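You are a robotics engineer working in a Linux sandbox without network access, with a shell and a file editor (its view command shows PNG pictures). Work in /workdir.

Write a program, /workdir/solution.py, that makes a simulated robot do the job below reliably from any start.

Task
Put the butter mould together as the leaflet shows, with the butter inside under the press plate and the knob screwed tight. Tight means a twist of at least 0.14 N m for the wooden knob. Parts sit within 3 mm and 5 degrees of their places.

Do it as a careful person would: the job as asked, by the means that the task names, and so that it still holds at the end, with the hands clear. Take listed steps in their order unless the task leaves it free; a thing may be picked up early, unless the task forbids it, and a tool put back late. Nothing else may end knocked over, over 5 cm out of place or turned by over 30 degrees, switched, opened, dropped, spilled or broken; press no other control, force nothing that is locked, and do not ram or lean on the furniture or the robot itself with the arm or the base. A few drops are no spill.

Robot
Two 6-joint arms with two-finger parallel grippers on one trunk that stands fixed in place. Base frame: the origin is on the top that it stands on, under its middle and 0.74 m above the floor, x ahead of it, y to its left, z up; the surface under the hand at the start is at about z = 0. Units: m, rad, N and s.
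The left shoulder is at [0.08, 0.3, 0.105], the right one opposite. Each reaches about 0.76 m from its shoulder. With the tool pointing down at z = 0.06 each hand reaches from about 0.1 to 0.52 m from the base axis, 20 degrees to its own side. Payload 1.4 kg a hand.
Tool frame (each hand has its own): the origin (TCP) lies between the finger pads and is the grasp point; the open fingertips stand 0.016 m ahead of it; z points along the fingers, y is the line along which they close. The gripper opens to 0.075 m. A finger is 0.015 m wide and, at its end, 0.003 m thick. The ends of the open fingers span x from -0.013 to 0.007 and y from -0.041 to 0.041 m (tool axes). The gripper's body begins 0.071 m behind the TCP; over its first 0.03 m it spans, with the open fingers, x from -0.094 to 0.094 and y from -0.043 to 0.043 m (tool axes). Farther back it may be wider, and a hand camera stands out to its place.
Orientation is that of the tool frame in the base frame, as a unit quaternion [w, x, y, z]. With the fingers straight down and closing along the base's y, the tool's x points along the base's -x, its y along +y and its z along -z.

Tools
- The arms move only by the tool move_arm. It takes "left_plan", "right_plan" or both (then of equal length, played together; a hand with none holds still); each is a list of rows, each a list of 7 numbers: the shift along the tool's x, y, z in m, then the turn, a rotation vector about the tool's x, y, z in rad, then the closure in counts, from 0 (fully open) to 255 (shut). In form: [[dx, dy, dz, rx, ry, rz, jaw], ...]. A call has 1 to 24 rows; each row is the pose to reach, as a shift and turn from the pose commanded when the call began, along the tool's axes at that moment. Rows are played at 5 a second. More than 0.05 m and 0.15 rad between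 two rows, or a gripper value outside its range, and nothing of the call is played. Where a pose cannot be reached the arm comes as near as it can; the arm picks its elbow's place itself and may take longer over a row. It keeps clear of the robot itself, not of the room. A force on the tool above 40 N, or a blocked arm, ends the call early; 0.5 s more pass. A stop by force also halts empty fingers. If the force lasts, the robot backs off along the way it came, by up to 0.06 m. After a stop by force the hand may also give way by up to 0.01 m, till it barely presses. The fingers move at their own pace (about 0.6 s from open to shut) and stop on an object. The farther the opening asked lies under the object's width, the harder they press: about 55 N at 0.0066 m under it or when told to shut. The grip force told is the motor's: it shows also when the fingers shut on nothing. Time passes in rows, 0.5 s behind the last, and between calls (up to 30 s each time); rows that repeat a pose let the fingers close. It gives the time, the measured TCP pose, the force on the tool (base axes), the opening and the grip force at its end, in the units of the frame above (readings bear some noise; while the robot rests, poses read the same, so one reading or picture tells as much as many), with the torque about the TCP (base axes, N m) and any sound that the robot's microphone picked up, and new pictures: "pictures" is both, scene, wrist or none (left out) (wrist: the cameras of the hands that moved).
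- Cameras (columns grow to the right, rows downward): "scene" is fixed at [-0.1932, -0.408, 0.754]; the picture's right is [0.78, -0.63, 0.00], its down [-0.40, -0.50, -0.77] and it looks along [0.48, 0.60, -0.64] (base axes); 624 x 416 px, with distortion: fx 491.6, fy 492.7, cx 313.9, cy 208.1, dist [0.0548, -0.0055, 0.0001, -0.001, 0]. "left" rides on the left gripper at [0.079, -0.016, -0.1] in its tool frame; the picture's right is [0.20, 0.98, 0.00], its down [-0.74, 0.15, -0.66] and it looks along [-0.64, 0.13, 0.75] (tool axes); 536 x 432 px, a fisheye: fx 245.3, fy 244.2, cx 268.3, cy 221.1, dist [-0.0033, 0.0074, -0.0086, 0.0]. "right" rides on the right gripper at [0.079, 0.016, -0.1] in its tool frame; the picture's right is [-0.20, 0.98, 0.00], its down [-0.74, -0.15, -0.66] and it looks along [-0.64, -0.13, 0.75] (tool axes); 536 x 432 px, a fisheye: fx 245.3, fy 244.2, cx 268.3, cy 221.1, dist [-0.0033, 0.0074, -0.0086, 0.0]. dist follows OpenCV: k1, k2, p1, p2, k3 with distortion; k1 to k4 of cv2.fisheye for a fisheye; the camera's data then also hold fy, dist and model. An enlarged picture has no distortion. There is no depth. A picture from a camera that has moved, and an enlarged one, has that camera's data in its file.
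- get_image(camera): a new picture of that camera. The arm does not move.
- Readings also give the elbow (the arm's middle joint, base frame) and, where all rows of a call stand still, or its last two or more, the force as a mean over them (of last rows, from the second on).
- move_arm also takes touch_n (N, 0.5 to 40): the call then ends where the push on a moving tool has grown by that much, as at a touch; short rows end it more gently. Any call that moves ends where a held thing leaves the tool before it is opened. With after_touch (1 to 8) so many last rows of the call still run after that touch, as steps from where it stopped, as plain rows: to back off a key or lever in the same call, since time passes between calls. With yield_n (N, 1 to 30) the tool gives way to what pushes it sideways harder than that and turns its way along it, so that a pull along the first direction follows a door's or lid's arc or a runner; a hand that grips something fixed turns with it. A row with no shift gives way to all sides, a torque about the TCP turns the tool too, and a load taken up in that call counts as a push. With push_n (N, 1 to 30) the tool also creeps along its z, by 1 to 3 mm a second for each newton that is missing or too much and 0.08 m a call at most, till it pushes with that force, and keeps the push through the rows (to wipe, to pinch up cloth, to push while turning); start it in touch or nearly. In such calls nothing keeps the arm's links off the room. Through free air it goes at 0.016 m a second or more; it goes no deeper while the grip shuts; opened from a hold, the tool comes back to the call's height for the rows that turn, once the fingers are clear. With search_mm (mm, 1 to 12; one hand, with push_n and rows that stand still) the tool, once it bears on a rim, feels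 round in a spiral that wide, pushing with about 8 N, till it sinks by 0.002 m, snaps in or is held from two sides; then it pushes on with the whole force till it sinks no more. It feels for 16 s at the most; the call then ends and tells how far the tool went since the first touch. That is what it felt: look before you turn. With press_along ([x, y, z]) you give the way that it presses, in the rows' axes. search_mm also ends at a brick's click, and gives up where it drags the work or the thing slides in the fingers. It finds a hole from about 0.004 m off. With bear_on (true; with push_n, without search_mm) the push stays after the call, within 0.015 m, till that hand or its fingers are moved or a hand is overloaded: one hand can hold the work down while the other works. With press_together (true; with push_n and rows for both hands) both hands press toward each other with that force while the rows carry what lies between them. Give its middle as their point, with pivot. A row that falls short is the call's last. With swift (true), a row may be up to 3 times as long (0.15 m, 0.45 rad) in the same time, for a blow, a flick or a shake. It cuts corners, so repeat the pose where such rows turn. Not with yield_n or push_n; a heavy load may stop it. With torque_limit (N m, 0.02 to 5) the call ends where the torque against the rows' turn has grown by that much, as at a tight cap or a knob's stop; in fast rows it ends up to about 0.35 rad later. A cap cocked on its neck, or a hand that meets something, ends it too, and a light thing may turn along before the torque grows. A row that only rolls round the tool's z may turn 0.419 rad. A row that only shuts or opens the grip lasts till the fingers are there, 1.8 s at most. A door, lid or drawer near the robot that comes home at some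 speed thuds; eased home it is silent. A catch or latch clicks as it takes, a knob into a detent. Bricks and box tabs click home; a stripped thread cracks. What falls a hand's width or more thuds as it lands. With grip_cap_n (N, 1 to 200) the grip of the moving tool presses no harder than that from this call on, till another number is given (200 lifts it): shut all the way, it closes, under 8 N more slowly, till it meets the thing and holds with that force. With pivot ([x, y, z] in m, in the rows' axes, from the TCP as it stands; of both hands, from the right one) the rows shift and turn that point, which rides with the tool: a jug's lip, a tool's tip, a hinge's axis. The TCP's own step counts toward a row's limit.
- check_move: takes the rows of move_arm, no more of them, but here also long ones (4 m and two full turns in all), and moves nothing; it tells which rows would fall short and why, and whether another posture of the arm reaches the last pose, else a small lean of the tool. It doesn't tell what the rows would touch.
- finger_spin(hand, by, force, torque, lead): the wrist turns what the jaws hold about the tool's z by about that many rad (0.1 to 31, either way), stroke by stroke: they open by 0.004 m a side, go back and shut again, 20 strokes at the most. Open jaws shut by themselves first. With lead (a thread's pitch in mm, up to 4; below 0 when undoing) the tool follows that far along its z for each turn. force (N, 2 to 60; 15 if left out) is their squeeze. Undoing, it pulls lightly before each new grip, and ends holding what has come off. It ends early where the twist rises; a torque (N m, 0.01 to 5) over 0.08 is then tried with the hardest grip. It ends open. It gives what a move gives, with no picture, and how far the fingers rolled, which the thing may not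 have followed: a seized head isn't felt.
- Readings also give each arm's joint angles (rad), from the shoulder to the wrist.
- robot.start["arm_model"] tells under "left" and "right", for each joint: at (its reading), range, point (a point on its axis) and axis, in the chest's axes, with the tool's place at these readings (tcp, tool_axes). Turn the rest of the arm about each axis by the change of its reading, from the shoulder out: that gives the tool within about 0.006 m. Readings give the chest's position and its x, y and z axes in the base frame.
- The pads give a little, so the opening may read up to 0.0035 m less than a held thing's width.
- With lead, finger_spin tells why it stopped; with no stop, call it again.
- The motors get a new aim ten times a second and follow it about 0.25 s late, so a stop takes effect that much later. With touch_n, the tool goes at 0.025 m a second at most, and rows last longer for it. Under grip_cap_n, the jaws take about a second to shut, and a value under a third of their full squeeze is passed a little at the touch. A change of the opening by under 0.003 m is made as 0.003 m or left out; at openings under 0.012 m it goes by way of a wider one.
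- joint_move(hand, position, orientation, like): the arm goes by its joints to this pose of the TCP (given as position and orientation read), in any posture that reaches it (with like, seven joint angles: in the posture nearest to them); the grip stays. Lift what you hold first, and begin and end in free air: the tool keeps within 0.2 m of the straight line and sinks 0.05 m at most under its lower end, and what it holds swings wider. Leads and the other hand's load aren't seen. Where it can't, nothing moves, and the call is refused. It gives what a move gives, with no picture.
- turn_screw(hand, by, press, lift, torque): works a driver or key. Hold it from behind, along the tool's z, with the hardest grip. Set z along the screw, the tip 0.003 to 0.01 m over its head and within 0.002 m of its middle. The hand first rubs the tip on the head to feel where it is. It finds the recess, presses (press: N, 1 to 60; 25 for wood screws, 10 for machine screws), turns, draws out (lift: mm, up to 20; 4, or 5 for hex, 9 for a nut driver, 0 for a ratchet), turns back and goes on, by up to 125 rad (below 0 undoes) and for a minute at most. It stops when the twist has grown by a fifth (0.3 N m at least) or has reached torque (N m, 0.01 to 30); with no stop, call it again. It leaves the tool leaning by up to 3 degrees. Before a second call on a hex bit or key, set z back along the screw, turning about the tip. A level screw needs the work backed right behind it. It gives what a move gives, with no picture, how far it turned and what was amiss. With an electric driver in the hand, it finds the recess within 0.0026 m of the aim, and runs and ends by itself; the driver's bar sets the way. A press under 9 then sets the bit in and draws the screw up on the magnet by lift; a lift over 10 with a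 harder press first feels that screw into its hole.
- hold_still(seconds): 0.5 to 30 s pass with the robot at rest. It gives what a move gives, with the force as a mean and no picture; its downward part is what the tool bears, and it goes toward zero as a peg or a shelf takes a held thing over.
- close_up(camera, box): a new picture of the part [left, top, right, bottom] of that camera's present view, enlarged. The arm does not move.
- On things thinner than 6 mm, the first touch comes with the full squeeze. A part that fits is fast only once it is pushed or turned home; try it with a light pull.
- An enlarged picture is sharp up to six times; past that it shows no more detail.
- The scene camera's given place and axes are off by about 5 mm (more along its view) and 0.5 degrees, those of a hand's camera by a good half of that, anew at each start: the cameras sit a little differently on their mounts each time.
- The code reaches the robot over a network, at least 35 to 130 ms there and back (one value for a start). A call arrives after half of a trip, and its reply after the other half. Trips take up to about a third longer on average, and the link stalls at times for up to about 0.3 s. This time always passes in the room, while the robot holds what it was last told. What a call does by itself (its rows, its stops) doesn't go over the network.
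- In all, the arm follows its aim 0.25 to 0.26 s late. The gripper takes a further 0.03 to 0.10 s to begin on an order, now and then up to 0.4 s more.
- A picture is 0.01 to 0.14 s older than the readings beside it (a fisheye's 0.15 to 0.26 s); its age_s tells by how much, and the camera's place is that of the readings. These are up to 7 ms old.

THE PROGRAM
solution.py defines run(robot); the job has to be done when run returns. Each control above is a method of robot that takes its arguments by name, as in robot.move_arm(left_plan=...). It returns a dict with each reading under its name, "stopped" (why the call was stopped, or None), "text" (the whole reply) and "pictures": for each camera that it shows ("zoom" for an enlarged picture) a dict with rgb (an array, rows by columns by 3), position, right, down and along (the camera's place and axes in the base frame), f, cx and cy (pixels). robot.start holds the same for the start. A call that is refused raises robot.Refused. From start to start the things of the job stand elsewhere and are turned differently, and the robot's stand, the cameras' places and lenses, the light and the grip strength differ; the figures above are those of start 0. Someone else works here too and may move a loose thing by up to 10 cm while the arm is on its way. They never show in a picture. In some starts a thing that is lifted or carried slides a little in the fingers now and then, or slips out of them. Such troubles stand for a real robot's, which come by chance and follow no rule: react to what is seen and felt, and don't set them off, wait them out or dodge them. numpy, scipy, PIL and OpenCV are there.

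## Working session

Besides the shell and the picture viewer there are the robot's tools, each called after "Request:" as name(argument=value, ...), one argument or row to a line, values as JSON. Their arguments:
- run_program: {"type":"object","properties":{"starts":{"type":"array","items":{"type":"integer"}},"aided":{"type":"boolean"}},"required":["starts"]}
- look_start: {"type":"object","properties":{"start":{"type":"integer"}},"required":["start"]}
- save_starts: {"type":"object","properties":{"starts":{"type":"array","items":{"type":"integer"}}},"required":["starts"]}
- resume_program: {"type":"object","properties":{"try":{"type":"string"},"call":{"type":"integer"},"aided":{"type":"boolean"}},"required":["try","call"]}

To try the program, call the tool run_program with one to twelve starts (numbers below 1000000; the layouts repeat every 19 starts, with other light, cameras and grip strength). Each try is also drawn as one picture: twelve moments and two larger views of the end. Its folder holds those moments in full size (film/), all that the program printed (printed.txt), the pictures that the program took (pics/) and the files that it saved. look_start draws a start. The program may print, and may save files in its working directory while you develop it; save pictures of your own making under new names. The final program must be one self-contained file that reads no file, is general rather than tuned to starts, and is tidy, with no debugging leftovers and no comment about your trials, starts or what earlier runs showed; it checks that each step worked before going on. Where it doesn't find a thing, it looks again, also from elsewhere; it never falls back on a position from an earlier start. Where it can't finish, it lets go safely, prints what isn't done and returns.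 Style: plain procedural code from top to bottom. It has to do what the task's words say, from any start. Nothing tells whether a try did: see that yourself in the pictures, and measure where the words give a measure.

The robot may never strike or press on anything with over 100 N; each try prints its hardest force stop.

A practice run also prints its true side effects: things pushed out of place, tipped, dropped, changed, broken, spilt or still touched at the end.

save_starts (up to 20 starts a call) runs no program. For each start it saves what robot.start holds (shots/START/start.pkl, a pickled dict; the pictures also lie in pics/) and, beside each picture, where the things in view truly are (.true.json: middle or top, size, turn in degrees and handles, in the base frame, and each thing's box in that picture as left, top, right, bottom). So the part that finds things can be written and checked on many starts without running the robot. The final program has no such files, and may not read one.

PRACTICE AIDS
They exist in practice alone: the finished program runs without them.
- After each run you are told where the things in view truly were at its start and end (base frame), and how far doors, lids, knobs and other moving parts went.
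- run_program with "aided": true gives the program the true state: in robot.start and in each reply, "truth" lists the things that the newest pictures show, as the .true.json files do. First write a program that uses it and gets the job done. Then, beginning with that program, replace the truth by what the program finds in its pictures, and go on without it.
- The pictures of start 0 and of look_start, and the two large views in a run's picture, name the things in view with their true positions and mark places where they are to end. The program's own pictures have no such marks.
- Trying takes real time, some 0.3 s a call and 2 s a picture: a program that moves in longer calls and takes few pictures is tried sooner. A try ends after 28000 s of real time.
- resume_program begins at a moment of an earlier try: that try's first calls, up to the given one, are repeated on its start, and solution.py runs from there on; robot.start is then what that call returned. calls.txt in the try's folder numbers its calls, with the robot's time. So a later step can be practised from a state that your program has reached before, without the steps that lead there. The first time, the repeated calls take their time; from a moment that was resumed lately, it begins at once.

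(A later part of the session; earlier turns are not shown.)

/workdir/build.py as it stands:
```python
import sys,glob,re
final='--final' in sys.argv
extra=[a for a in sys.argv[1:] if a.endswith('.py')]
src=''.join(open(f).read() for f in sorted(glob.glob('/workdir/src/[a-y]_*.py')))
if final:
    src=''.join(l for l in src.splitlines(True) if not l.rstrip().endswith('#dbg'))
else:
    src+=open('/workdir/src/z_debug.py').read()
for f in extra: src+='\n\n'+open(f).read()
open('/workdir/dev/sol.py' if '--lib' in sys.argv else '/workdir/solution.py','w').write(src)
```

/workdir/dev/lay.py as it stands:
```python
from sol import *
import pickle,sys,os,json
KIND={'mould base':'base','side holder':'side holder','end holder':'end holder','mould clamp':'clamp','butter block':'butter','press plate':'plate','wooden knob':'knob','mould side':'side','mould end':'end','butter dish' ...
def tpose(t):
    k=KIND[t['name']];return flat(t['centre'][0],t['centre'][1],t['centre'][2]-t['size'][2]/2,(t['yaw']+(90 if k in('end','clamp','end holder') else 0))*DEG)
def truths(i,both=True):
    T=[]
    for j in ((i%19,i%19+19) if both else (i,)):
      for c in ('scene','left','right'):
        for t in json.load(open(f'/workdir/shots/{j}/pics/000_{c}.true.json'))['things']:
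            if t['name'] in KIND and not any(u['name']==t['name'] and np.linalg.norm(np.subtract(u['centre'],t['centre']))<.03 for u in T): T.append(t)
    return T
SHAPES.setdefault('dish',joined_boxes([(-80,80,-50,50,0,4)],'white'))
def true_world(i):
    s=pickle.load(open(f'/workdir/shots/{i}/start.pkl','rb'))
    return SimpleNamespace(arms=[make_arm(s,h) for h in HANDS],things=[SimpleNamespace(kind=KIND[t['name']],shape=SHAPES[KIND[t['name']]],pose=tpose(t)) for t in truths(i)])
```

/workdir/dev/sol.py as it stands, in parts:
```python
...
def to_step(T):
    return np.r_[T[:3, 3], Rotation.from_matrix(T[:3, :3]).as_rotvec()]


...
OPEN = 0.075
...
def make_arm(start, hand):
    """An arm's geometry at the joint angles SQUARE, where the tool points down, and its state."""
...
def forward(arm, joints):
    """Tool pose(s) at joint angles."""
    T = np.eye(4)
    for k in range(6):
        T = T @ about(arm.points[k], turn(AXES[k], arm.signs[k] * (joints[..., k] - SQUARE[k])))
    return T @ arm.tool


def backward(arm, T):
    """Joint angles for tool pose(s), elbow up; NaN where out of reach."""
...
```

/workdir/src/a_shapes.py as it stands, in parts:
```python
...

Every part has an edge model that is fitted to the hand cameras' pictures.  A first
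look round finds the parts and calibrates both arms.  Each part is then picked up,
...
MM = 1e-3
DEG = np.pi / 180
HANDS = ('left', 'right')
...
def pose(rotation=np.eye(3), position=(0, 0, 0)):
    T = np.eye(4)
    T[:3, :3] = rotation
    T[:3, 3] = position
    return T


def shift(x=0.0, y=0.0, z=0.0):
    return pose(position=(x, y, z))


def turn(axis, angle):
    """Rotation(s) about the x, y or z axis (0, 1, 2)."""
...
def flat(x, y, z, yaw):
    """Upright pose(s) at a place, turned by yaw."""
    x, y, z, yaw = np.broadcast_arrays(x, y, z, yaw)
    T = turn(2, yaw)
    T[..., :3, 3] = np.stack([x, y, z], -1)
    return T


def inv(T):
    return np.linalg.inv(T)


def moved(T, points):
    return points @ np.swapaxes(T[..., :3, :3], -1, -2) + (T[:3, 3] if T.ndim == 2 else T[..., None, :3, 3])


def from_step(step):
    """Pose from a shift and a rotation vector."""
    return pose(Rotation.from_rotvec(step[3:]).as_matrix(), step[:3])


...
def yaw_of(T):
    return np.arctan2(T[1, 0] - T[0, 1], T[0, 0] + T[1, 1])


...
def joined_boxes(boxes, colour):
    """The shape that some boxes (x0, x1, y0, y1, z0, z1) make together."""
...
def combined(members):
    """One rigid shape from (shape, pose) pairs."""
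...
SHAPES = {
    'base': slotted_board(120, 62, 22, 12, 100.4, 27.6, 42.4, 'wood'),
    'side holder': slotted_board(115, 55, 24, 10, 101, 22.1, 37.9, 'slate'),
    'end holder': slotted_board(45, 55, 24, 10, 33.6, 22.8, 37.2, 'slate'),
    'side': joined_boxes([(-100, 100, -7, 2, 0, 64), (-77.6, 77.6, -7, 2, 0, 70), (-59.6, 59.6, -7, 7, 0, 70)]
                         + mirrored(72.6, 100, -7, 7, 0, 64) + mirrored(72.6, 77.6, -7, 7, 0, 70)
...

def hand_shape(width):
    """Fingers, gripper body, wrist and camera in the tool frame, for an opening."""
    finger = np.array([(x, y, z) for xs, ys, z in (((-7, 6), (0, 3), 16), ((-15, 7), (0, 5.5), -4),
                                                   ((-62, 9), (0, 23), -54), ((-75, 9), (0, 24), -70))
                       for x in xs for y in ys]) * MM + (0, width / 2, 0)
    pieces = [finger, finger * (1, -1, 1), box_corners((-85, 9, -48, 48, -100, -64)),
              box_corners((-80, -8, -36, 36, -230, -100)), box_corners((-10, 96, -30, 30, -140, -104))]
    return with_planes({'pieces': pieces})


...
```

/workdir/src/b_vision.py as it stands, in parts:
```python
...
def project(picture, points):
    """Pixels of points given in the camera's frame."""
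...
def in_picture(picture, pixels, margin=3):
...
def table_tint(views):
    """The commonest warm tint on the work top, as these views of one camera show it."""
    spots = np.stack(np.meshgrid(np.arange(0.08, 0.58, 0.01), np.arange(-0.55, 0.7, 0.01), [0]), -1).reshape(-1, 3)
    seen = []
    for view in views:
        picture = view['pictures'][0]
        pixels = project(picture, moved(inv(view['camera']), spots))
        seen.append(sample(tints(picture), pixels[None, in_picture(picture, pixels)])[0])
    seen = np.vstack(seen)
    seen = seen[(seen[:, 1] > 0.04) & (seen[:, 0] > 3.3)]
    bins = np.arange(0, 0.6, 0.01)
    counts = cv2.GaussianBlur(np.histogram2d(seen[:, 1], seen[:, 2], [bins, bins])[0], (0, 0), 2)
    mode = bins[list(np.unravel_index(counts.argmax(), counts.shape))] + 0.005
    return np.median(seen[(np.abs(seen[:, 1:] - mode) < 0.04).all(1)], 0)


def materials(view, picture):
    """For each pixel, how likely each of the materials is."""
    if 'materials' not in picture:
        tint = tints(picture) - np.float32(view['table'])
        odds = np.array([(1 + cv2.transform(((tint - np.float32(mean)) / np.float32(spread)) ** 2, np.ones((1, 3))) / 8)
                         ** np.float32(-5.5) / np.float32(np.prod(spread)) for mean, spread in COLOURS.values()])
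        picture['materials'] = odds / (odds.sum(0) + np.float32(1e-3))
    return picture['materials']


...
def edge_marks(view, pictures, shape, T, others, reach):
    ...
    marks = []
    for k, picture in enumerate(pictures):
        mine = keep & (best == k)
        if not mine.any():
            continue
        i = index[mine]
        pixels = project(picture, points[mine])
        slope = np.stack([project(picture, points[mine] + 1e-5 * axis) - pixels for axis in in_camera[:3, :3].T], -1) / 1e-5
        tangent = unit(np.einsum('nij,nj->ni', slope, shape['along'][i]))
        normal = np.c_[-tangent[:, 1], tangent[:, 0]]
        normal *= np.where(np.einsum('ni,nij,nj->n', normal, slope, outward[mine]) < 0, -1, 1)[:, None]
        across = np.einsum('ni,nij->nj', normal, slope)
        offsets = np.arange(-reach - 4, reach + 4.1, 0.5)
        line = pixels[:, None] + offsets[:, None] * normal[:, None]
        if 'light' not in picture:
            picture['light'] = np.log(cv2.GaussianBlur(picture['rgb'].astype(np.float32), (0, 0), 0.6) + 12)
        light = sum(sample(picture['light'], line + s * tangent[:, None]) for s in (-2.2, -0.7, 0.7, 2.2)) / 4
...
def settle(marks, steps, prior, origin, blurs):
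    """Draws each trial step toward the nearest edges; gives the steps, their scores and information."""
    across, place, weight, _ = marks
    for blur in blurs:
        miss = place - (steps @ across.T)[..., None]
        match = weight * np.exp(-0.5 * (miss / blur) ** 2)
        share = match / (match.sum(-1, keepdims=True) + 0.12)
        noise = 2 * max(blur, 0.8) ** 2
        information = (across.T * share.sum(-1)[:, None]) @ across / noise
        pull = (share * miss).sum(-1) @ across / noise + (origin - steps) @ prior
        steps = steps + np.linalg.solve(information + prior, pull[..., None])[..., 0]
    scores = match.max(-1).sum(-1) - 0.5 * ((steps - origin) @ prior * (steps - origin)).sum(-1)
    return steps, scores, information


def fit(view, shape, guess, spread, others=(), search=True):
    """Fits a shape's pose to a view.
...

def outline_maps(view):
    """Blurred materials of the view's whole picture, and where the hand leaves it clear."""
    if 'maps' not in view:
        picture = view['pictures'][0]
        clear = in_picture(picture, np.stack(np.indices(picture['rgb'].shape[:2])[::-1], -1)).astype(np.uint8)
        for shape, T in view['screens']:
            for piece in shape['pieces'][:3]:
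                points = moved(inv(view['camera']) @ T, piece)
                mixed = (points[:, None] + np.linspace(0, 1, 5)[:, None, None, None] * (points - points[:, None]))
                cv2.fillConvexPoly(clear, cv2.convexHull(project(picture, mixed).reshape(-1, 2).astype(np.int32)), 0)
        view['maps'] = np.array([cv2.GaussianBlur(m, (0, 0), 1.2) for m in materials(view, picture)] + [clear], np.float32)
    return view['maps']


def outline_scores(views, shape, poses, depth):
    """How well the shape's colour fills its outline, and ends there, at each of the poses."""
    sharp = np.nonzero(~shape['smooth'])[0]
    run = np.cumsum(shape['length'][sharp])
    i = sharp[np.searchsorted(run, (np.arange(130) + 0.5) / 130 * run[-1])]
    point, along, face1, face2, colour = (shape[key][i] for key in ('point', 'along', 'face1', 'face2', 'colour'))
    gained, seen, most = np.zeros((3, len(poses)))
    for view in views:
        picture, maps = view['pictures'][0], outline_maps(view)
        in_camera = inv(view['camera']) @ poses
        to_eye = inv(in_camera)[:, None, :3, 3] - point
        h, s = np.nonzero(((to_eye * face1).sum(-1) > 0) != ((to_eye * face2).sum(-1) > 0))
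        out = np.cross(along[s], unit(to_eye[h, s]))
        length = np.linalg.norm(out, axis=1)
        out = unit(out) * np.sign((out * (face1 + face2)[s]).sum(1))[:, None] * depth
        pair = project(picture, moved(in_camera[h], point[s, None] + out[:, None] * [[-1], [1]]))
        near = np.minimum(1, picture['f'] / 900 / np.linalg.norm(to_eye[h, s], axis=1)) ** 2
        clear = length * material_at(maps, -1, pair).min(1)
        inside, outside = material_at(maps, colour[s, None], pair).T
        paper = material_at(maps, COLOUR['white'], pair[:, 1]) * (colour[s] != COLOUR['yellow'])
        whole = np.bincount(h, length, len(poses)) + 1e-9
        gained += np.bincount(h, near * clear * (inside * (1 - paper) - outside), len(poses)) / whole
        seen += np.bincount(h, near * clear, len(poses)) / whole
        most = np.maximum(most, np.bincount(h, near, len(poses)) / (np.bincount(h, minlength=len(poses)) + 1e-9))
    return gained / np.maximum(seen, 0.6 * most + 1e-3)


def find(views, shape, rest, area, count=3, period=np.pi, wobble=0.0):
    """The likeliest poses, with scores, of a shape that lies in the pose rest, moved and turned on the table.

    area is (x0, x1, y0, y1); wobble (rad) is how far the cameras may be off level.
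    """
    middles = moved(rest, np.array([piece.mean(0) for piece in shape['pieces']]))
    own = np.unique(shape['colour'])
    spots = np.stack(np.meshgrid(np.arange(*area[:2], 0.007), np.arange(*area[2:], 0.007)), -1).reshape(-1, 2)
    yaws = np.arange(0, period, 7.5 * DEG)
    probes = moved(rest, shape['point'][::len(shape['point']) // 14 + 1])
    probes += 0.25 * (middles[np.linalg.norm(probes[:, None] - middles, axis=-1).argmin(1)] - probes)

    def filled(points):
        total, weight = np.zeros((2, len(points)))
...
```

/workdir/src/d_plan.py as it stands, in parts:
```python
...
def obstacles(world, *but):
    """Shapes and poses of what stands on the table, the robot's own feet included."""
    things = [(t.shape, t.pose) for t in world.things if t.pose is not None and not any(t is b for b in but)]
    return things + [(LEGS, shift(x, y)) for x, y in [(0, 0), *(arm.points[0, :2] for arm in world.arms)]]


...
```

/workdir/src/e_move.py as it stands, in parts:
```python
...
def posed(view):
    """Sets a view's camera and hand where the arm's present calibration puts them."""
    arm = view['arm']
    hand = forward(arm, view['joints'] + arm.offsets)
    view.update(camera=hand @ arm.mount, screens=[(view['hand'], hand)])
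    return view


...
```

View /workdir/pics/a.png

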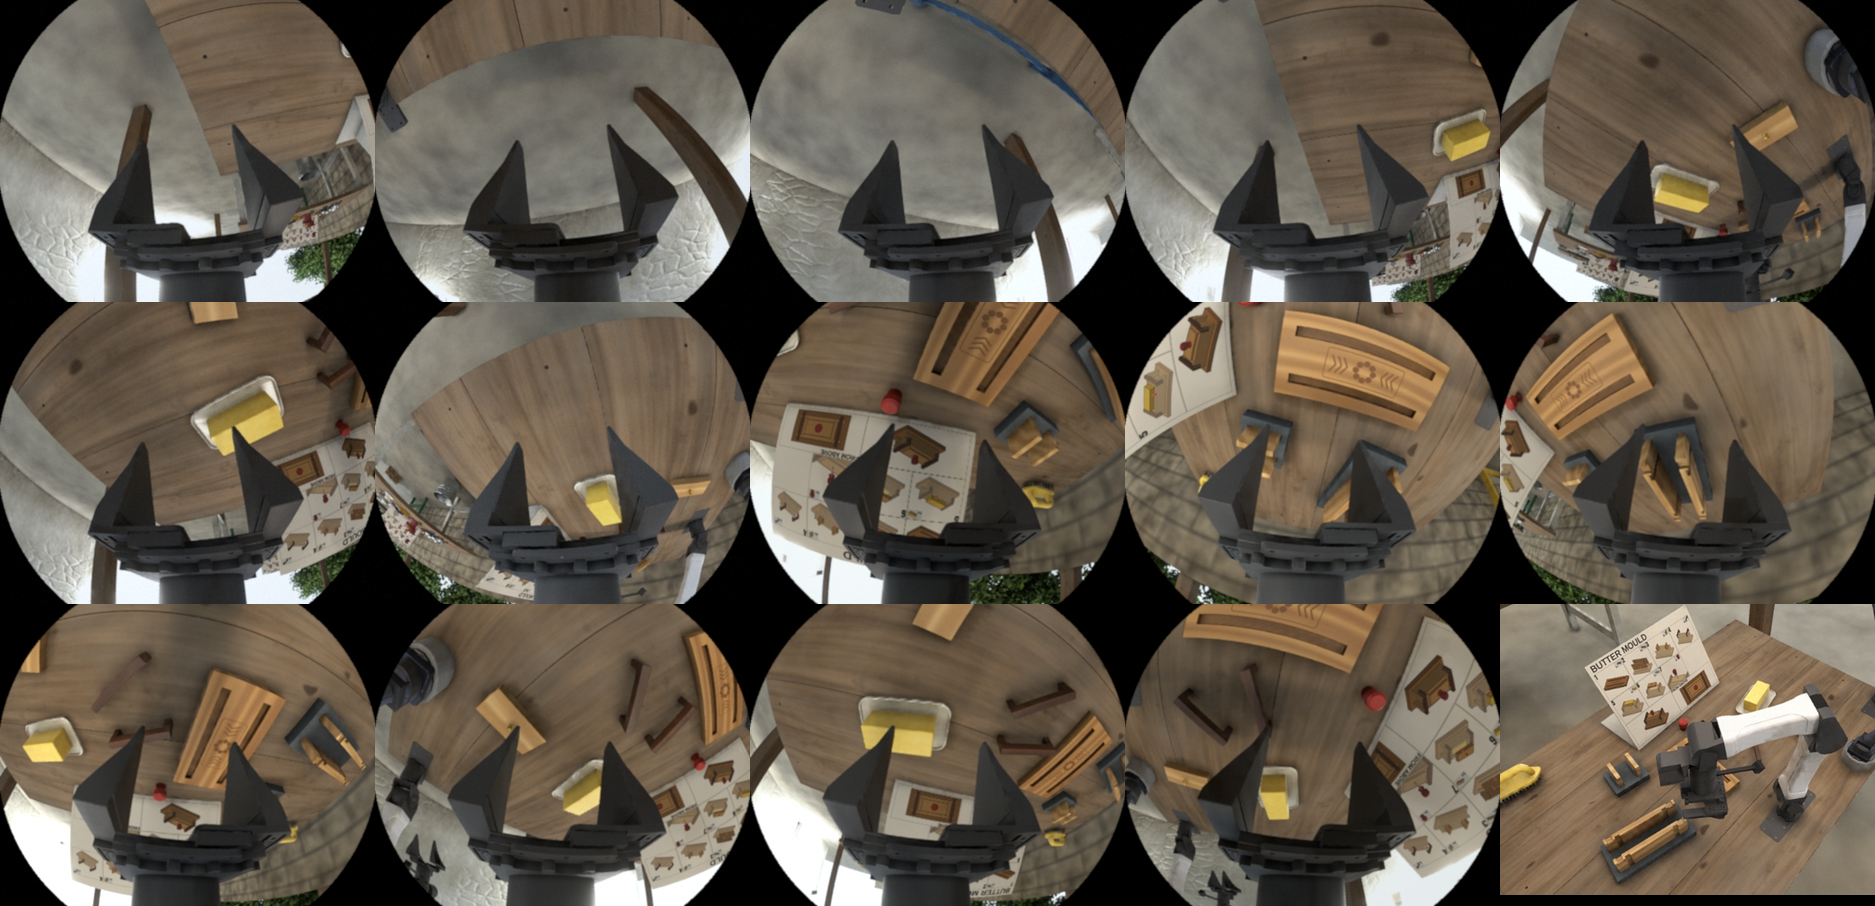

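```bash
cd /workdir; python3 - <<'E'
s=open('src/b_vision.py').read()
old=s[s.index("def outline_maps(view):"):s.index("def outline_scores")]
new='''def outline_maps(view, others):
    """Blurred materials of the view's whole picture, and where the hand and the other things leave it clear."""
    picture = view['pictures'][0]
    clear = in_picture(picture, np.stack(np.indices(picture['rgb'].shape[:2])[::-1], -1)).astype(np.uint8)
    for shape, T in view['screens'] + list(others):
        for piece in shape['pieces'][:3] if 'point' not in shape else shape['pieces']:
            points = moved(inv(view['camera']) @ T, piece[::len(piece) // 17 + 1])
            mixed = (points[:, None] + np.linspace(0, 1, 5)[:, None, None, None] * (points - points[:, None])).reshape(-1, 3)
            pixels = project(picture, mixed[mixed[:, 2] > 0])
            if len(pixels):
                cv2.fillConvexPoly(clear, cv2.convexHull(np.clip(pixels, -2000, 2000).astype(np.int32)), 0)
    return np.array([cv2.GaussianBlur(m, (0, 0), 1.2) for m in materials(view, picture)] + [clear], np.float32)


'''
s=s.replace(old,new)
s=s.replace("""    for view in views:
        picture, maps = view['pictures'][0], outline_maps(view)
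        in_camera""","""    for view, maps in views:
        picture = view['pictures'][0]
        in_camera""")
s=s.replace("""        for view in views:
            maps = outline_maps(view)
            pixels""","""        for view, maps in views:
            pixels""")
s=s.replace("def find(views, shape, rest, area, count=3, period=np.pi, wobble=0.0):","def find(views, shape, rest, area, others=(), count=3, period=np.pi, wobble=0.0):")
s=s.replace('''    middles = moved(rest, np.array([piece''','''    views = [(view, outline_maps(view, others)) for view in views]
    middles = moved(rest, np.array([piece''')
s=s.replace("view['table']","view['arm'].table")
open('src/b_vision.py','w').write(s)
s=open('src/a_shapes.py').read()
s=s.replace('''

def hand_shape(width):''','''SHAPES['dish'] = joined_boxes([(-80, 80, -50, 50, 0, 4)], 'white')
IN_HOLDER = (shift(0, -0.03, 0.01), shift(0, 0.03, 0.01))
for board in ('side', 'end'):
    SHAPES[board + 's'] = combined([(SHAPES[board + ' holder'], np.eye(4))] + [(SHAPES[board], T) for T in IN_HOLDER])


def hand_shape(width):''')
open('src/a_shapes.py','w').write(s)
E
cat > src/f_survey.py <<'E'


# ---------------------------------------------------------------- the first look round

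AREA = (0.07, 0.66, -0.62, 0.72)
OFFSET_SPREAD = np.array([0.9, 0.9, 0.9, 2.5, 2.5, 2.5]) * DEG
MOUNT_SPREAD = np.r_[[3 * MM] * 3, [0.35 * DEG] * 3]


def spread(mm, degrees):
    return np.r_[np.broadcast_to(mm, 3) * MM, np.broadcast_to(degrees, 3) * DEG]


def make_thing(kind, T=None):
    return SimpleNamespace(kind=kind, shape=SHAPES[kind], pose=T)


def rest_of(kind):
    """The pose in which a kind of thing stands at the start, but for its place and turn."""
    return shift(z=0.004 * (kind == 'butter'))


def period_of(kind):
    return 0.01 if kind == 'knob' else np.pi


def finger_tips(width):
    return np.array([(0.0059, side * (width / 2 + 0.0015), 0.0144) for side in (-1, 1)])


def find_finger_tips(arm, views):
    """Pixels of the open fingers' tips, dark against the brightest that the views show behind them."""
    bright = np.max([view['pictures'][0]['rgb'].max(2) for view in views], 0).astype(np.float32)
    tips = []
    for u, v in project(views[0]['pictures'][0], moved(inv(arm.mount), finger_tips(OPEN))).round().astype(int):
        patch = cv2.resize(bright[v - 22:v + 26, u - 24:u + 24], None, fx=4, fy=4, interpolation=cv2.INTER_CUBIC)
        dark = patch < (np.percentile(patch, 3) + np.median(patch[:100])) / 2
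        labels = cv2.connectedComponents(dark.astype(np.uint8))[1]
        rows, columns = np.nonzero(labels == np.bincount(labels[-1][labels[-1] > 0], minlength=2).argmax())
        tips.append((np.array([columns[rows < rows.min() + 8].mean(), rows.min()]) + 0.5) / 4 + (u - 24.5, v - 22.5))
    return np.array(tips)


def sighting(view, thing, found):
    """What a fit tells of the camera's pose against a thing, and how much that weighs."""
    seen = inv(view['camera']) @ found['pose']
    R, lever = seen[:3, :3].T, inv(seen)[:3, 3]
    carry = np.block([[R, np.cross(lever, R.T).T], [np.zeros((3, 3)), R]])
    doubt = 4 * inv(found['information'] + np.diag(spread(100, 100) ** -2)) + carry * spread(0.5, 0.15) ** 2 @ carry.T
    return SimpleNamespace(arm=view['arm'], joints=view['joints'], thing=thing, back=inv(seen),
                           weight=inv(np.linalg.cholesky(doubt)))


def calibrate(world, views, sightings):
    """Settles the arms' joint offsets, the cameras' mounts and the sighted things' places together."""
    things = [t for t in world.things if any(s.thing is t for s in sightings)]
    places = np.array([t.pose for t in things])
    groups = [[s for s in sightings if s.arm is arm] for arm in world.arms]

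    def misfits(x, tolerance):
        poses = places @ flat(*x[24:].reshape(-1, 3).T[:2], 0, x[26::3])
        parts = [x[24:] / 0.1]
        for arm, group, own in zip(world.arms, groups, x[:24].reshape(2, 12)):
            mount = arm.given_mount @ from_step(own[6:])
            parts += [own / np.r_[OFFSET_SPREAD, MOUNT_SPREAD],
                      np.arcsinh(2 * (project(arm.lens, moved(inv(mount), finger_tips(OPEN))) - arm.tips)).ravel()]
            if group:
                cameras = forward(arm, np.array([s.joints for s in group]) + own[:6]) @ mount
                off = [s.back for s in group] @ inv(cameras) @ poses[[[t is s.thing for t in things].index(True) for s in group]]
                steps = np.c_[off[:, :3, 3], Rotation.from_matrix(off[:, :3, :3]).as_rotvec()]
                miss = np.einsum('nij,nj->ni', [s.weight for s in group], steps)
                size = (miss ** 2).sum(1, keepdims=True) / tolerance ** 2 + 1e-9
                parts.append((miss * np.sqrt(np.log1p(size) / size)).ravel())
        return np.concatenate(parts)

    x = np.zeros(24 + 3 * len(things))
    for tolerance in (30, 10, 3.5):
        x = least_squares(misfits, x, args=(tolerance,), x_scale=0.01, max_nfev=15).x
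    for arm, own in zip(world.arms, x[:24].reshape(2, 12)):
        arm.offsets, arm.mount = own[:6], arm.given_mount @ from_step(own[6:])
    for thing, (dx, dy, yaw) in zip(things, x[24:].reshape(-1, 3)):
        thing.pose = thing.pose @ flat(dx, dy, 0, yaw)
    for view in views:
        posed(view)


def standing(world, *but):
    """Shapes and poses of the things whose places are known."""
    return [(t.shape, t.pose) for t in world.things if t.pose is not None and not any(t is b for b in but)]


def first_sightings(world, views, thing):
    """Finds a thing in each view on its own, as the arms are not calibrated yet, and keeps what agrees."""
    hits = []
    for view in views:
        x, y = view['camera'][:2, 3]
        area = (AREA[0], 0.58, max(AREA[2], y - 0.36), min(AREA[3], y + 0.36))
        for score, T in find([view], thing.shape, rest_of(thing.kind), area, standing(world), 1,
                             period_of(thing.kind), 0.04):
            if score > 0.3:
                found = fit(view, thing.shape, T, spread(10, 3.5))
                if found['match'] > 0.5:
                    hits.append((score * found['match'], view, found))
    if not hits:
        return []
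    places = np.array([found['pose'][:2, 3] for _, _, found in hits])
    agree = np.linalg.norm(places[:, None] - places, axis=-1) < 0.05
    scores = np.array([hit[0] for hit in hits])
    best = (agree @ scores + scores).argmax()
    yaw = yaw_of(hits[best][2]['pose'])
    thing.pose = flat(*places[agree[best]].mean(0), 0, yaw) @ rest_of(thing.kind)
    sightings = []
    for _, view, found in itertools.compress(hits, agree[best]):
        if np.cos(yaw_of(found['pose']) - yaw) < 0:
            found = fit(view, thing.shape, found['pose'] @ turn(2, np.pi), spread(10, 3.5), search=False)
        if found['match'] > 0.5:
            sightings.append(sighting(view, thing, found))
    return sightings


def all_sightings(world, views, thing):
    """Fits a thing, from its known place, in every view that shows it well."""
    fits = [(view, fit(view, thing.shape, thing.pose, spread(4, 1.2), standing(world, thing))) for view in views]
    return [sighting(view, thing, found) for view, found in fits if found['match'] > 0.5 and found['count'] > 25]
E
python3 - <<'E'
s=open('/workdir/src/d_plan.py').read()
s=s.replace("""    things = [(t.shape, t.pose) for t in world.things if t.pose is not None and not any(t is b for b in but)]
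    return things + [""","""    return standing(world, *but) + [""")
open('/workdir/src/d_plan.py','w').write(s)
E
python3 build.py --lib; cd dev; cat >> lay.py <<'E'
def load_survey(i):
    import glob
    s,V,sc=pickle.load(open(sorted(glob.glob(f'/workdir/runs/*_start{i}/log.pkl'))[-1],'rb'))
    w=SimpleNamespace(arms=[make_arm(s,h) for h in HANDS],things=[]);A=dict(zip(HANDS,w.arms))
    views=[posed({'pictures':[p],'arm':A[h],'joints':q,'hand':hand_shape(.075)}) for h,q,p in V]
    for a in w.arms:
        own=[v for v in views if v['arm'] is a];a.table=table_tint(own);a.tips=find_finger_tips(a,own);a.lens=own[0]['pictures'][0]
    return w,views
def err(thing,i):
    k={'sides':'side holder','ends':'end holder'}.get(thing.kind,thing.kind)
    T=min((tpose(t) for t in truths(i) if KIND[t['name']]==k),key=lambda T:np.linalg.norm(T[:2,3]-thing.pose[:2,3]))
    return np.r_[(thing.pose-T)[:2,3]*1e3,((yaw_of(thing.pose)-yaw_of(T))/DEG+90)%180-90 if k!='knob' else 0]
E
cat > t11.py <<'E'
from lay import *
import time
np.set_printoptions(suppress=True,linewidth=200,precision=1)
for i in map(int,sys.argv[1:]):
    t0=time.time();w,views=load_survey(i);S=[]
    for k in ('base','sides','ends','butter','knob','plate'):
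        t=make_thing(k);s=first_sightings(w,views,t);S+=s;w.things.append(t)
        print(k,''.join(x.arm.hand[0] for x in s),err(t,i) if t.pose is not None else None,end=' ')
    t1=time.time();calibrate(w,views,S);print('\n ',i,'%.0f %.0f'%(t1-t0,time.time()-t1),[err(t,i) for t in w.things if t.pose is not None])
    S=[s for t in w.things if t.pose is not None for s in all_sightings(w,views,t)];calibrate(w,views,S)
    print('  ',len(S),*[err(t,i) for t in w.things if t.pose is not None],*[a.offsets/DEG for a in w.arms])
E
python3 t11.py 0 3 8
```

```text
base llllll [7.6 4.1 0.8] sides  None ends  None butter rrrrlllll [14.1 -1.2  0.1] knob rr [-15.9  18.2   0. ] plate rrrrrl [-1.7  6.8  0.2] 
  0 12 2 [array([-26.5,  10.6,   2.5]), array([-14.3,  11.5,   2.1]), array([-11.1,   2. ,   0. ]), array([-6.3,  8.5,  1.8])]
   25 [-26.5  11.3   2.5] [-14.9  12.7   2.1] [-12.    1.7   0. ] [-6.5  9.3  2. ] [-2.4  0.3  1.   5.2 -1.1 -0.9] [ 3.3 -0.  -0.2  0.7  3.7  1.5]
base llllll [-5.7  0.6  0.9] sides  None ends  None butter rrrrllll [-3.   3.4  1.3] knob llll [-7.2  4.7  0. ] plate rlll [ 3.6 -6.1  1.3] 
  3 10 1 [array([11.7, -2.7, -0.7]), array([ 9.1, -4. , -0.1]), array([11.2, -4.7,  0. ]), array([ 8. , -2.5, -0.6])]
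   24 [11.6 -3.  -0.7] [ 8.9 -4.1  0. ] [10.8 -4.5  0. ] [ 8.8 -2.4 -0.7] [ 1.  -0.  -0.2 -2.5  0.7 -0.4] [ 0.4 -0.4 -0.4 -1.4  2.2  1.7]
base rrlll [-5.3 -8.4 -3.5] sides ll [16.2 -0.2 -4.2] ends  None butter rrrl [ -3.  -10.9  -4.2] knob rrrr [ -3.1 -18.7   0. ] plate rrrr [-14.    9.    2.4] 
  8 11 2 [array([5.3, 7. , 1.3]), array([0.6, 5.2, 0.7]), array([11. , 12. ,  1.1]), array([9.4, 7.9, 0. ]), array([13.4, 11.6,  0.6])]
   28 [5.  6.  1.5] [-0.9  3.5  1.1] [10.7 11.3  1.1] [9.5 7.6 0. ] [13.6 10.9  0.5] [-2.  -0.4  0.8  0.2 -1.4  3.1] [ 0.5 -0.5  0.3 -3.2 -2.4  2.4]
```

```bash
cd /workdir/dev; cat > t12.py <<'E'
from lay import *
np.set_printoptions(suppress=True,linewidth=200,precision=1)
i=int(sys.argv[1]);w,views=load_survey(i);S=[]
for k in ('base','butter','knob','plate'):
    t=make_thing(k);s=first_sightings(w,views,t);S+=s;w.things.append(t)
calibrate(w,views,S)
S=[s for t in w.things if t.pose is not None for s in all_sightings(w,views,t)];calibrate(w,views,S)
def show():
  for s in S:
    cam=forward(s.arm,s.joints+s.arm.offsets)@s.arm.mount;e=to_step(s.back@inv(cam)@s.thing.pose)
    print(s.arm.hand[0],[n for n,v in enumerate(views) if v['joints'] is s.joints],s.thing.kind,e[:3]*1e3,e[3:]/DEG,'%.1f'%np.linalg.norm(s.weight@e),np.sqrt(np.diag(inv(s.weight.T@s.weight)))/spread(1,1))
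  for a in w.arms: print(a.offsets/DEG,to_step(inv(a.given_mount)@a.mount)/spread(1,1),(project(a.lens, moved(inv(a.mount), finger_tips(OPEN))) - a.tips).ravel())
show()
E
python3 t12.py 0
```

```text
l [7] base [-2.7  0.5 -1.3] [0.  0.6 0. ] 3.7 [1.3 0.8 0.8 0.9 0.7 0.2]
l [8] base [-0.7 -0.3 -0.3] [-0.3 -0.1 -0.1] 1.1 [1.  0.9 0.7 0.7 0.6 0.2]
l [9] base [-0.7  0.1  0.9] [ 0.5  0.3 -0.1] 1.0 [1.2 1.3 1.5 0.7 0.5 0.3]
l [10] base [ 2.3  0.5 -0.2] [-0.3 -0.3  0.4] 2.7 [1.1 1.1 1.3 1.1 0.5 0.2]
l [11] base [ 0.4  0.8 -1. ] [-0.7  0.   0.2] 1.6 [1.4 1.2 1.4 0.9 0.4 0.3]
l [12] base [-0.3 -1.2  1. ] [-1.   0.1 -0.1] 1.5 [2.3 3.1 3.5 1.1 0.7 0.6]
l [13] base [-0.1 -0.5  0. ] [-0.5 -0.4 -0.1] 1.2 [0.9 0.8 0.7 0.7 0.6 0.2]
r [3] butter [-4.6  1.4  3.1] [ 0.3  0.4 -0.3] 1.5 [6.1 5.  4.3 2.1 1.5 1.7]
r [4] butter [-2.6  3.7  4. ] [ 0.5  0.3 -0. ] 1.3 [4.  5.4 4.4 2.1 1.8 2. ]
r [5] butter [-1.   4.1  2.7] [0.6 0.1 0.2] 1.6 [3.8 4.  4.6 1.3 4.3 3.8]
r [6] butter [-2.8  2.   1. ] [ 0.4  0.5 -0. ] 1.0 [11.3  3.  12.7  2.9  5.1  2.1]
l [7] butter [3.6 3.6 2.5] [-0.1 -1.5  0.3] 2.2 [6.7 6.5 9.5 3.9 2.9 4.1]
l [10] butter [6.2 1.  4.4] [ 0.8 -0.7  0.5] 3.2 [4.  3.8 3.5 1.7 1.4 1.5]
l [11] butter [1.4 2.3 2.9] [1.1 0.3 0.2] 1.2 [12.  13.3 13.9  3.8 10.6 11.6]
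l [12] butter [0.1 4.  4.5] [ 0.9 -0.3 -0. ] 2.4 [2.  2.  2.2 1.4 2.6 2.2]
l [13] butter [6.  0.4 5.3] [ 0.2 -1.3 -0. ] 1.9 [5.2 1.7 4.  1.8 1.5 0.9]
r [4] knob [-0.2 -0.2 -0.9] [-0.6 -0.4 -0. ] 0.6 [  1.5   2.6   4.9   2.3   2.3 121. ]
r [6] knob [ 1.2 -1.   0.2] [ 0.4 -0.  -0. ] 0.5 [ 13.6  12.6  11.7   5.5   6.  138.3]
l [11] knob [0.5 3.2 2.1] [-0.1  0.1  0. ] 0.8 [  2.2   9.    8.6   4.5   3.9 182.1]
l [13] knob [-0.4  0.4 -1.2] [-0.1 -0.2  0. ] 0.6 [ 15.7  31.9  16.2   9.3   8.2 155.9]
r [0] plate [ 1.3  0.  -2.2] [-1.8  0.3 -0.3] 1.2 [ 7.5  1.2 13.1  2.4  6.2  0.7]
r [3] plate [ 0.1 -1.6 -0.8] [-0.   0.2 -0.1] 1.3 [5.3 2.6 6.1 2.5 2.2 1. ]
r [4] plate [ 0.2 -0.6 -0.1] [-0.1  0.  -0.1] 0.4 [2.6 6.  6.8 2.8 2.9 2.2]
r [5] plate [ 0.6 -0.7 -1. ] [-0.2  0.3  0.1] 0.9 [1.3 2.5 2.8 1.7 2.6 2. ]
r [6] plate [-0.1  1.3 -2.2] [-0.4  0.2  0.2] 1.5 [2.2 1.7 3.5 2.2 1.8 0.9]
l [12] plate [-0.   0.4 -0.2] [ 0.6 -0.2  0.2] 0.5 [2.3 4.6 4.7 2.  2.  1.8]
[-2.4  0.3  1.   5.2 -1.1 -0.9] [-4.8 -1.   2.8 -0.1  0.  -0.4] [-0.3  0.2 -1.3 -0.2]
[ 3.3 -0.1 -0.1  0.7  3.7  1.5] [-3.4  0.4 -0.3  0.   0.1 -0.1] [-0.   0.1 -0.2 -0.1]
```

```bash
cd /workdir/dev; cat >> t12.py <<'E'
import sol,inspect
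src=inspect.getsource(calibrate).replace('x[24:] / 0.1','x[24:] / 0.0005').replace('def calibrate','def calibrate2');exec(src,sol.__dict__)
def snap(t):
    e=err(t,i);t.pose=shift(*-e[:2]/1e3)@t.pose@turn(2,-e[2]*DEG)
for t in w.things: snap(t)
sol.calibrate2(w,views,S);print('---');show()
E
python3 t12.py 0 | sed -n '/---/,$p' | cut -c1-70;  python3 t12.py 0 | tail -2
```

```text
---
l [7] base [ -5.2 -14.4  -0.5] [-0.2  1.6 -0.5] 19.1 [1.3 0.8 0.8 0.9 
l [8] base [  2.7 -24.3  -0.7] [-0.1  0.5 -0.6] 30.6 [1.  0.9 0.7 0.7 
l [9] base [  3.1 -26.9  -1.5] [-0.1  1.  -0.6] 29.8 [1.2 1.3 1.5 0.7 
l [10] base [ 0.5 -6.7 -5.4] [-0.1  0.6 -0.1] 9.1 [1.1 1.1 1.3 1.1 0.5
l [11] base [ 9.5 10.2 -4.1] [ 0.2  0.5 -0.3] 14.7 [1.4 1.2 1.4 0.9 0.
l [12] base [ 1.2 -1.1  2.2] [-0.5  0.3 -0.6] 3.1 [2.3 3.1 3.5 1.1 0.7
l [13] base [ 3.5 -1.7  0.2] [ 0.4  1.  -0.6] 5.5 [0.9 0.8 0.7 0.7 0.6
r [3] butter [-3.6  1.6  3.2] [ 0.4  0.2 -0.2] 1.3 [6.1 5.  4.3 2.1 1.
r [4] butter [-3.1  3.   2.7] [0.7 0.3 0. ] 1.1 [4.  5.4 4.4 2.1 1.8 2
r [5] butter [-1.5  3.3  2.2] [0.9 0.1 0.3] 1.2 [3.8 4.  4.6 1.3 4.3 3
r [6] butter [-2.8  1.8  1.4] [0.5 0.4 0. ] 0.8 [11.3  3.  12.7  2.9  
l [7] butter [-10.5  -0.3   5.4] [ 0.7 -0.9  0.2] 10.0 [6.7 6.5 9.5 3.
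l [10] butter [-0.6 -0.3 -0.4] [ 1.7 -0.5  0.5] 1.3 [4.  3.8 3.5 1.7 1
l [11] butter [14.2 -1.3 -3.8] [ 1.9 -0.2  0.1] 5.9 [12.  13.3 13.9  3
l [12] butter [1.2 3.2 3.4] [ 1.3 -0.6 -0.1] 2.3 [2.  2.  2.2 1.4 2.6 
l [13] butter [ 7.  -2.9  3. ] [ 1.8 -1.5 -0.1] 4.4 [5.2 1.7 4.  1.8 1
r [4] knob [ 1.4 -0.5 -1. ] [-0.6 -0.2  2.1] 1.6 [  1.5   2.6   4.9   
r [6] knob [ 2.3 -1.   1.1] [0.5 0.1 2.1] 0.6 [ 13.6  12.6  11.7   5.5
l [11] knob [ 3.4 17.  -1.3] [0.4 1.  2.1] 10.4 [  2.2   9.    8.6   4
l [13] knob [3.3 2.6 4.6] [-0.   1.4  2. ] 1.6 [ 15.7  31.9  16.2   9.
r [0] plate [ 1.5  0.6 -1.8] [-1.6  0.3 -0.2] 1.5 [ 7.5  1.2 13.1  2.4
r [3] plate [ 1.3 -0.5 -1.1] [ 0.2  0.1 -0. ] 0.7 [5.3 2.6 6.1 2.5 2.2
r [4] plate [ 0.5 -1.1 -1.1] [ 0.1  0.1 -0. ] 0.4 [2.6 6.  6.8 2.8 2.9
r [5] plate [ 0.9 -1.2 -1.3] [0.  0.5 0.2] 1.3 [1.3 2.5 2.8 1.7 2.6 2.
r [6] plate [ 0.3  1.4 -2.2] [-0.2  0.1  0.4] 1.4 [2.2 1.7 3.5 2.2 1.8
l [12] plate [ 1.6  1.2 -2.2] [ 1.1 -0.3  0.2] 2.4 [2.3 4.6 4.7 2.  2.
[-1.8  2.4 -1.3  4.3 -1.2 -2.2] [-6.   5.7  4.3  0.   0.4  0.1] [ -0.4
[ 1.5  0.1 -0.5  0.7  3.9  1.8] [-3.5  0.4 -0.1  0.   0.1 -0.1] [-0.1 
[-1.8  2.4 -1.3  4.3 -1.2 -2.2] [-6.   5.7  4.3  0.   0.4  0.1] [ -0.4 -11.4  -0.6 -11.9]
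[ 1.5  0.1 -0.5  0.7  3.9  1.8] [-3.5  0.4 -0.1  0.   0.1 -0.1] [-0.1  0.2 -0.1 -0.2]
```

```bash
cd /workdir/dev; cat > t13.py <<'E'
from lay import *
np.set_printoptions(suppress=True,linewidth=200,precision=1)
for i in map(int,sys.argv[1:]):
    w,views=load_survey(i);t=make_thing('base');S=first_sightings(w,views,t)
    e=err(t,i);t.pose=shift(*-e[:2]/1e3)@t.pose@turn(2,-e[2]*DEG)
    for a in w.arms:
        r=least_squares(lambda x:(project(a.lens, moved(inv(a.given_mount@shift(*x)), finger_tips(OPEN))) - a.tips).ravel(),np.zeros(3));a.mount=a.given_mount@shift(*r.x);print(r.x*1e3,r.fun)
    for s in S:
        q=backward(s.arm,t.pose@s.back@inv(s.arm.mount));print(i,s.arm.hand[0],s.joints/DEG,(q-s.joints)/DEG)
E
python3 t13.py 0 3 5
```

```text
[-5.3 -0.9  4. ] [-0.1  0.5  0.1 -0.6]
[-3.4  0.3 -0.2] [ 0.1  0.3 -0.  -0.3]
0 l [-23.9  17.6  76.8  80.5  89.4  61.9] [ 1.3  5.1 -5.7  6.6 -1.3  0.5]
0 l [-51.6  -4.  102.7  81.7  89.8   0.2] [ 4.4  3.9 -3.4  5.8 -1.2  3.6]
0 l [ -0.4  -6.1 104.8  81.5  90.2   0.2] [-1.1  5.2 -3.8  4.5 -1.4 -1.5]
0 l [ 50.7  -1.8 100.9  80.6  90.1  -0.4] [-4.9  1.9 -1.2  4.8 -1.  -5.5]
0 l [38.4 19.4 75.5 81.9 90.1 46.1] [-2.7  2.8 -4.4  6.6 -1.6 -3.6]
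0 l [ 12.7  17.   80.1  80.4  90.4 -72.8] [-1.4  5.3 -6.2  6.9 -1.4 -2.2]
[-0.4  2.4 -1.6] [-0.   0.1  0.  -0.1]
[ 0.6 -0.1 -3. ] [-0.  -0.1  0.   0.1]
3 l [-5.8 24.8 66.1 78.5 90.   0. ] [ 0.3 -3.   4.  -3.7  0.7 -0.4]
3 l [-23.9  17.6  77.1  80.1  89.3  61.7] [-0.3 -2.6  2.9 -3.3  0.5 -1.2]
3 l [-51.   -3.6 102.2  81.3  89.7   1. ] [-1.9 -2.1  1.5 -2.4  0.1 -2.7]
3 l [  0.3  -6.2 104.9  81.6  89.7  -0.1] [-6.6  0.5 -5.2  4.3 -5.6 -6.6]
3 l [ 51.9  -2.6 102.1  80.7  90.1   0.5] [ 2.2 -2.7  0.6 -1.7  0.4  1.7]
3 l [38.1 19.8 74.4 82.8 90.1 46.3] [ 1.7 -1.3  0.8 -2.2  1.   1.1]
[ 0.4 -3.3 -0.6] [-0.   0.1  0.  -0.1]
[0.2 0.  5.9] [ 0.1  0.6 -0.1 -0.5]
5 l [-24.2  17.5  77.3  79.7  89.6  61.4] [ 1.5  1.  -1.2  2.1  1.5 -1. ]
5 l [-51.1  -3.9 102.5  81.7  89.9   0.9] [ 2.4 -0.2  0.1  1.8  1.5  0. ]
5 l [  0.4  -6.3 104.6  81.7  89.9   0.7] [ 1.3  1.4 -1.1  1.5  1.9 -0.7]
5 l [ 51.6  -2.2 101.4  81.1  89.8  -0.1] [-0.3  1.3 -1.3  1.7  2.1 -2.6]
5 l [37.9 19.1 75.7 81.7 89.9 45.9] [-0.3  2.5 -4.2  3.4  1.2 -2.3]
```

```bash
cd /workdir/dev; cat > t14.py <<'E'
from lay import *
np.set_printoptions(suppress=True,linewidth=200,precision=1)
OUT={}
for i in map(int,sys.argv[1:]):
    w,views=load_survey(i);S=[]
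    for k in ('base','knob','plate'):
        t=make_thing(k);S+=first_sightings(w,views,t);w.things.append(t)
        if t.pose is not None: e=err(t,i);t.pose=shift(*-e[:2]/1e3)@t.pose@turn(2,-e[2]*DEG)
    for a in w.arms:
        G=[s for s in S if s.arm is a]
        if len(G)<5: continue
        def res(x):
            m=a.given_mount@from_step(x[6:12])
            return np.r_[x/np.r_[OFFSET_SPREAD,MOUNT_SPREAD,.03,.03,.03],2*(project(a.lens, moved(inv(m), finger_tips(OPEN))) - a.tips).ravel(),np.concatenate([s.weight@to_step(s.back@inv(shift(*x[12:])@forward(a,s.joints+x[:6])@m)@s.thing.pose) for s in G])]
        r=least_squares(res,np.zeros(15),x_scale=.01);r=least_squares(res,r.x,x_scale=.01,loss='cauchy',f_scale=2);x=r.x
        d=(forward(a,a.joints+x[:6])-forward(a,a.joints))[:3,3]
        print(i,a.hand[0],len(G),'%.1f'%np.sqrt((r.fun[19:]**2).mean()),x[:6]/DEG,'shift',x[12:]*1e3,'tcp err at start',(d+x[12:])*1e3)
E
python3 t14.py 0 1 2 3 4 5 6 7 8 9
```

```text
0 l 7 0.6 [-0.  -0.1  0.   6.3 -1.2 -1. ] shift [25.6  2.  -5.5] tcp err at start [-0.7 -0.3  1.6]
0 r 7 0.5 [ 1.4 -0.1 -0.2  0.9  4.   1.7] shift [ 2.5  2.4 -1.5] tcp err at start [-0.2  0.5  0.6]
1 r 14 1.0 [ 0.4 -0.1 -0.5  3.7  1.4 -0.6] shift [13.6  3.1 -4.8] tcp err at start [0.2 1.  1. ]
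2 l 5 0.5 [ 0.6 -0.  -0.2 -0.5 -0.2 -2.4] shift [-0.4  0.5 -1.3] tcp err at start [ 2.8 -1.9 -0.7]
2 r 13 0.7 [-0.2  0.3 -0.5  3.  -2.5  1.2] shift [11.4 -5.8 -3.1] tcp err at start [1.1 1.5 0.5]
3 l 13 8.4 [ 0.5 -0.3 -0.5 -1.9  0.9 -0.3] shift [-10.1  -0.3  -2.2] tcp err at start [-0.2 -0.5 -0.2]
4 r 12 1.6 [ 0.  -0.  -0.4 -3.2 -0.3 -1.1] shift [-14.4   1.5   0.1] tcp err at start [ 0.4  1.9 -0.9]
5 l 8 0.8 [ 0.9  0.1 -0.2  2.3  2.  -1.6] shift [ 8.9 -3.4 -1.6] tcp err at start [-0.1 -1.5  0.8]
5 r 5 0.5 [ 0.3 -0.4 -0.3 -1.9  0.3  1.4] shift [-7.9 -1.8 -4.5] tcp err at start [ 1.3  0.5 -2.6]
6 l 9 0.5 [ 1.2 -0.1 -0.2 -2.4  2.3  0.5] shift [-9.5  0.5  0.8] tcp err at start [ 1.5 -0.3  0.5]
6 r 6 0.5 [ 0.1  0.1 -0.1  1.4 -1.4 -1.6] shift [ 5.8 -2.3 -1.8] tcp err at start [ 0.5  1.  -0.7]
7 l 10 0.6 [ 0.1 -0.4 -0.4 -3.4  0.7  0.7] shift [-16.5  -0.7  -1. ] tcp err at start [-10.   13.1   2.8]
7 r 6 0.6 [ 0.8  0.9 -0.   2.7  0.4  1.2] shift [14.3 -1.4  1.9] tcp err at start [ 3.4  2.7 -0.1]
8 r 10 0.6 [-0.4  0.2 -0.6 -2.7 -2.5  2.6] shift [-12.6  -4.4  -0.1] tcp err at start [ 1.2  2.2 -1.3]
9 r 15 0.9 [ 0.8  0.2 -0.6  4.   2.  -1.8] shift [13.2  2.8 -4.3] tcp err at start [-0.6  0.2  0.9]
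```

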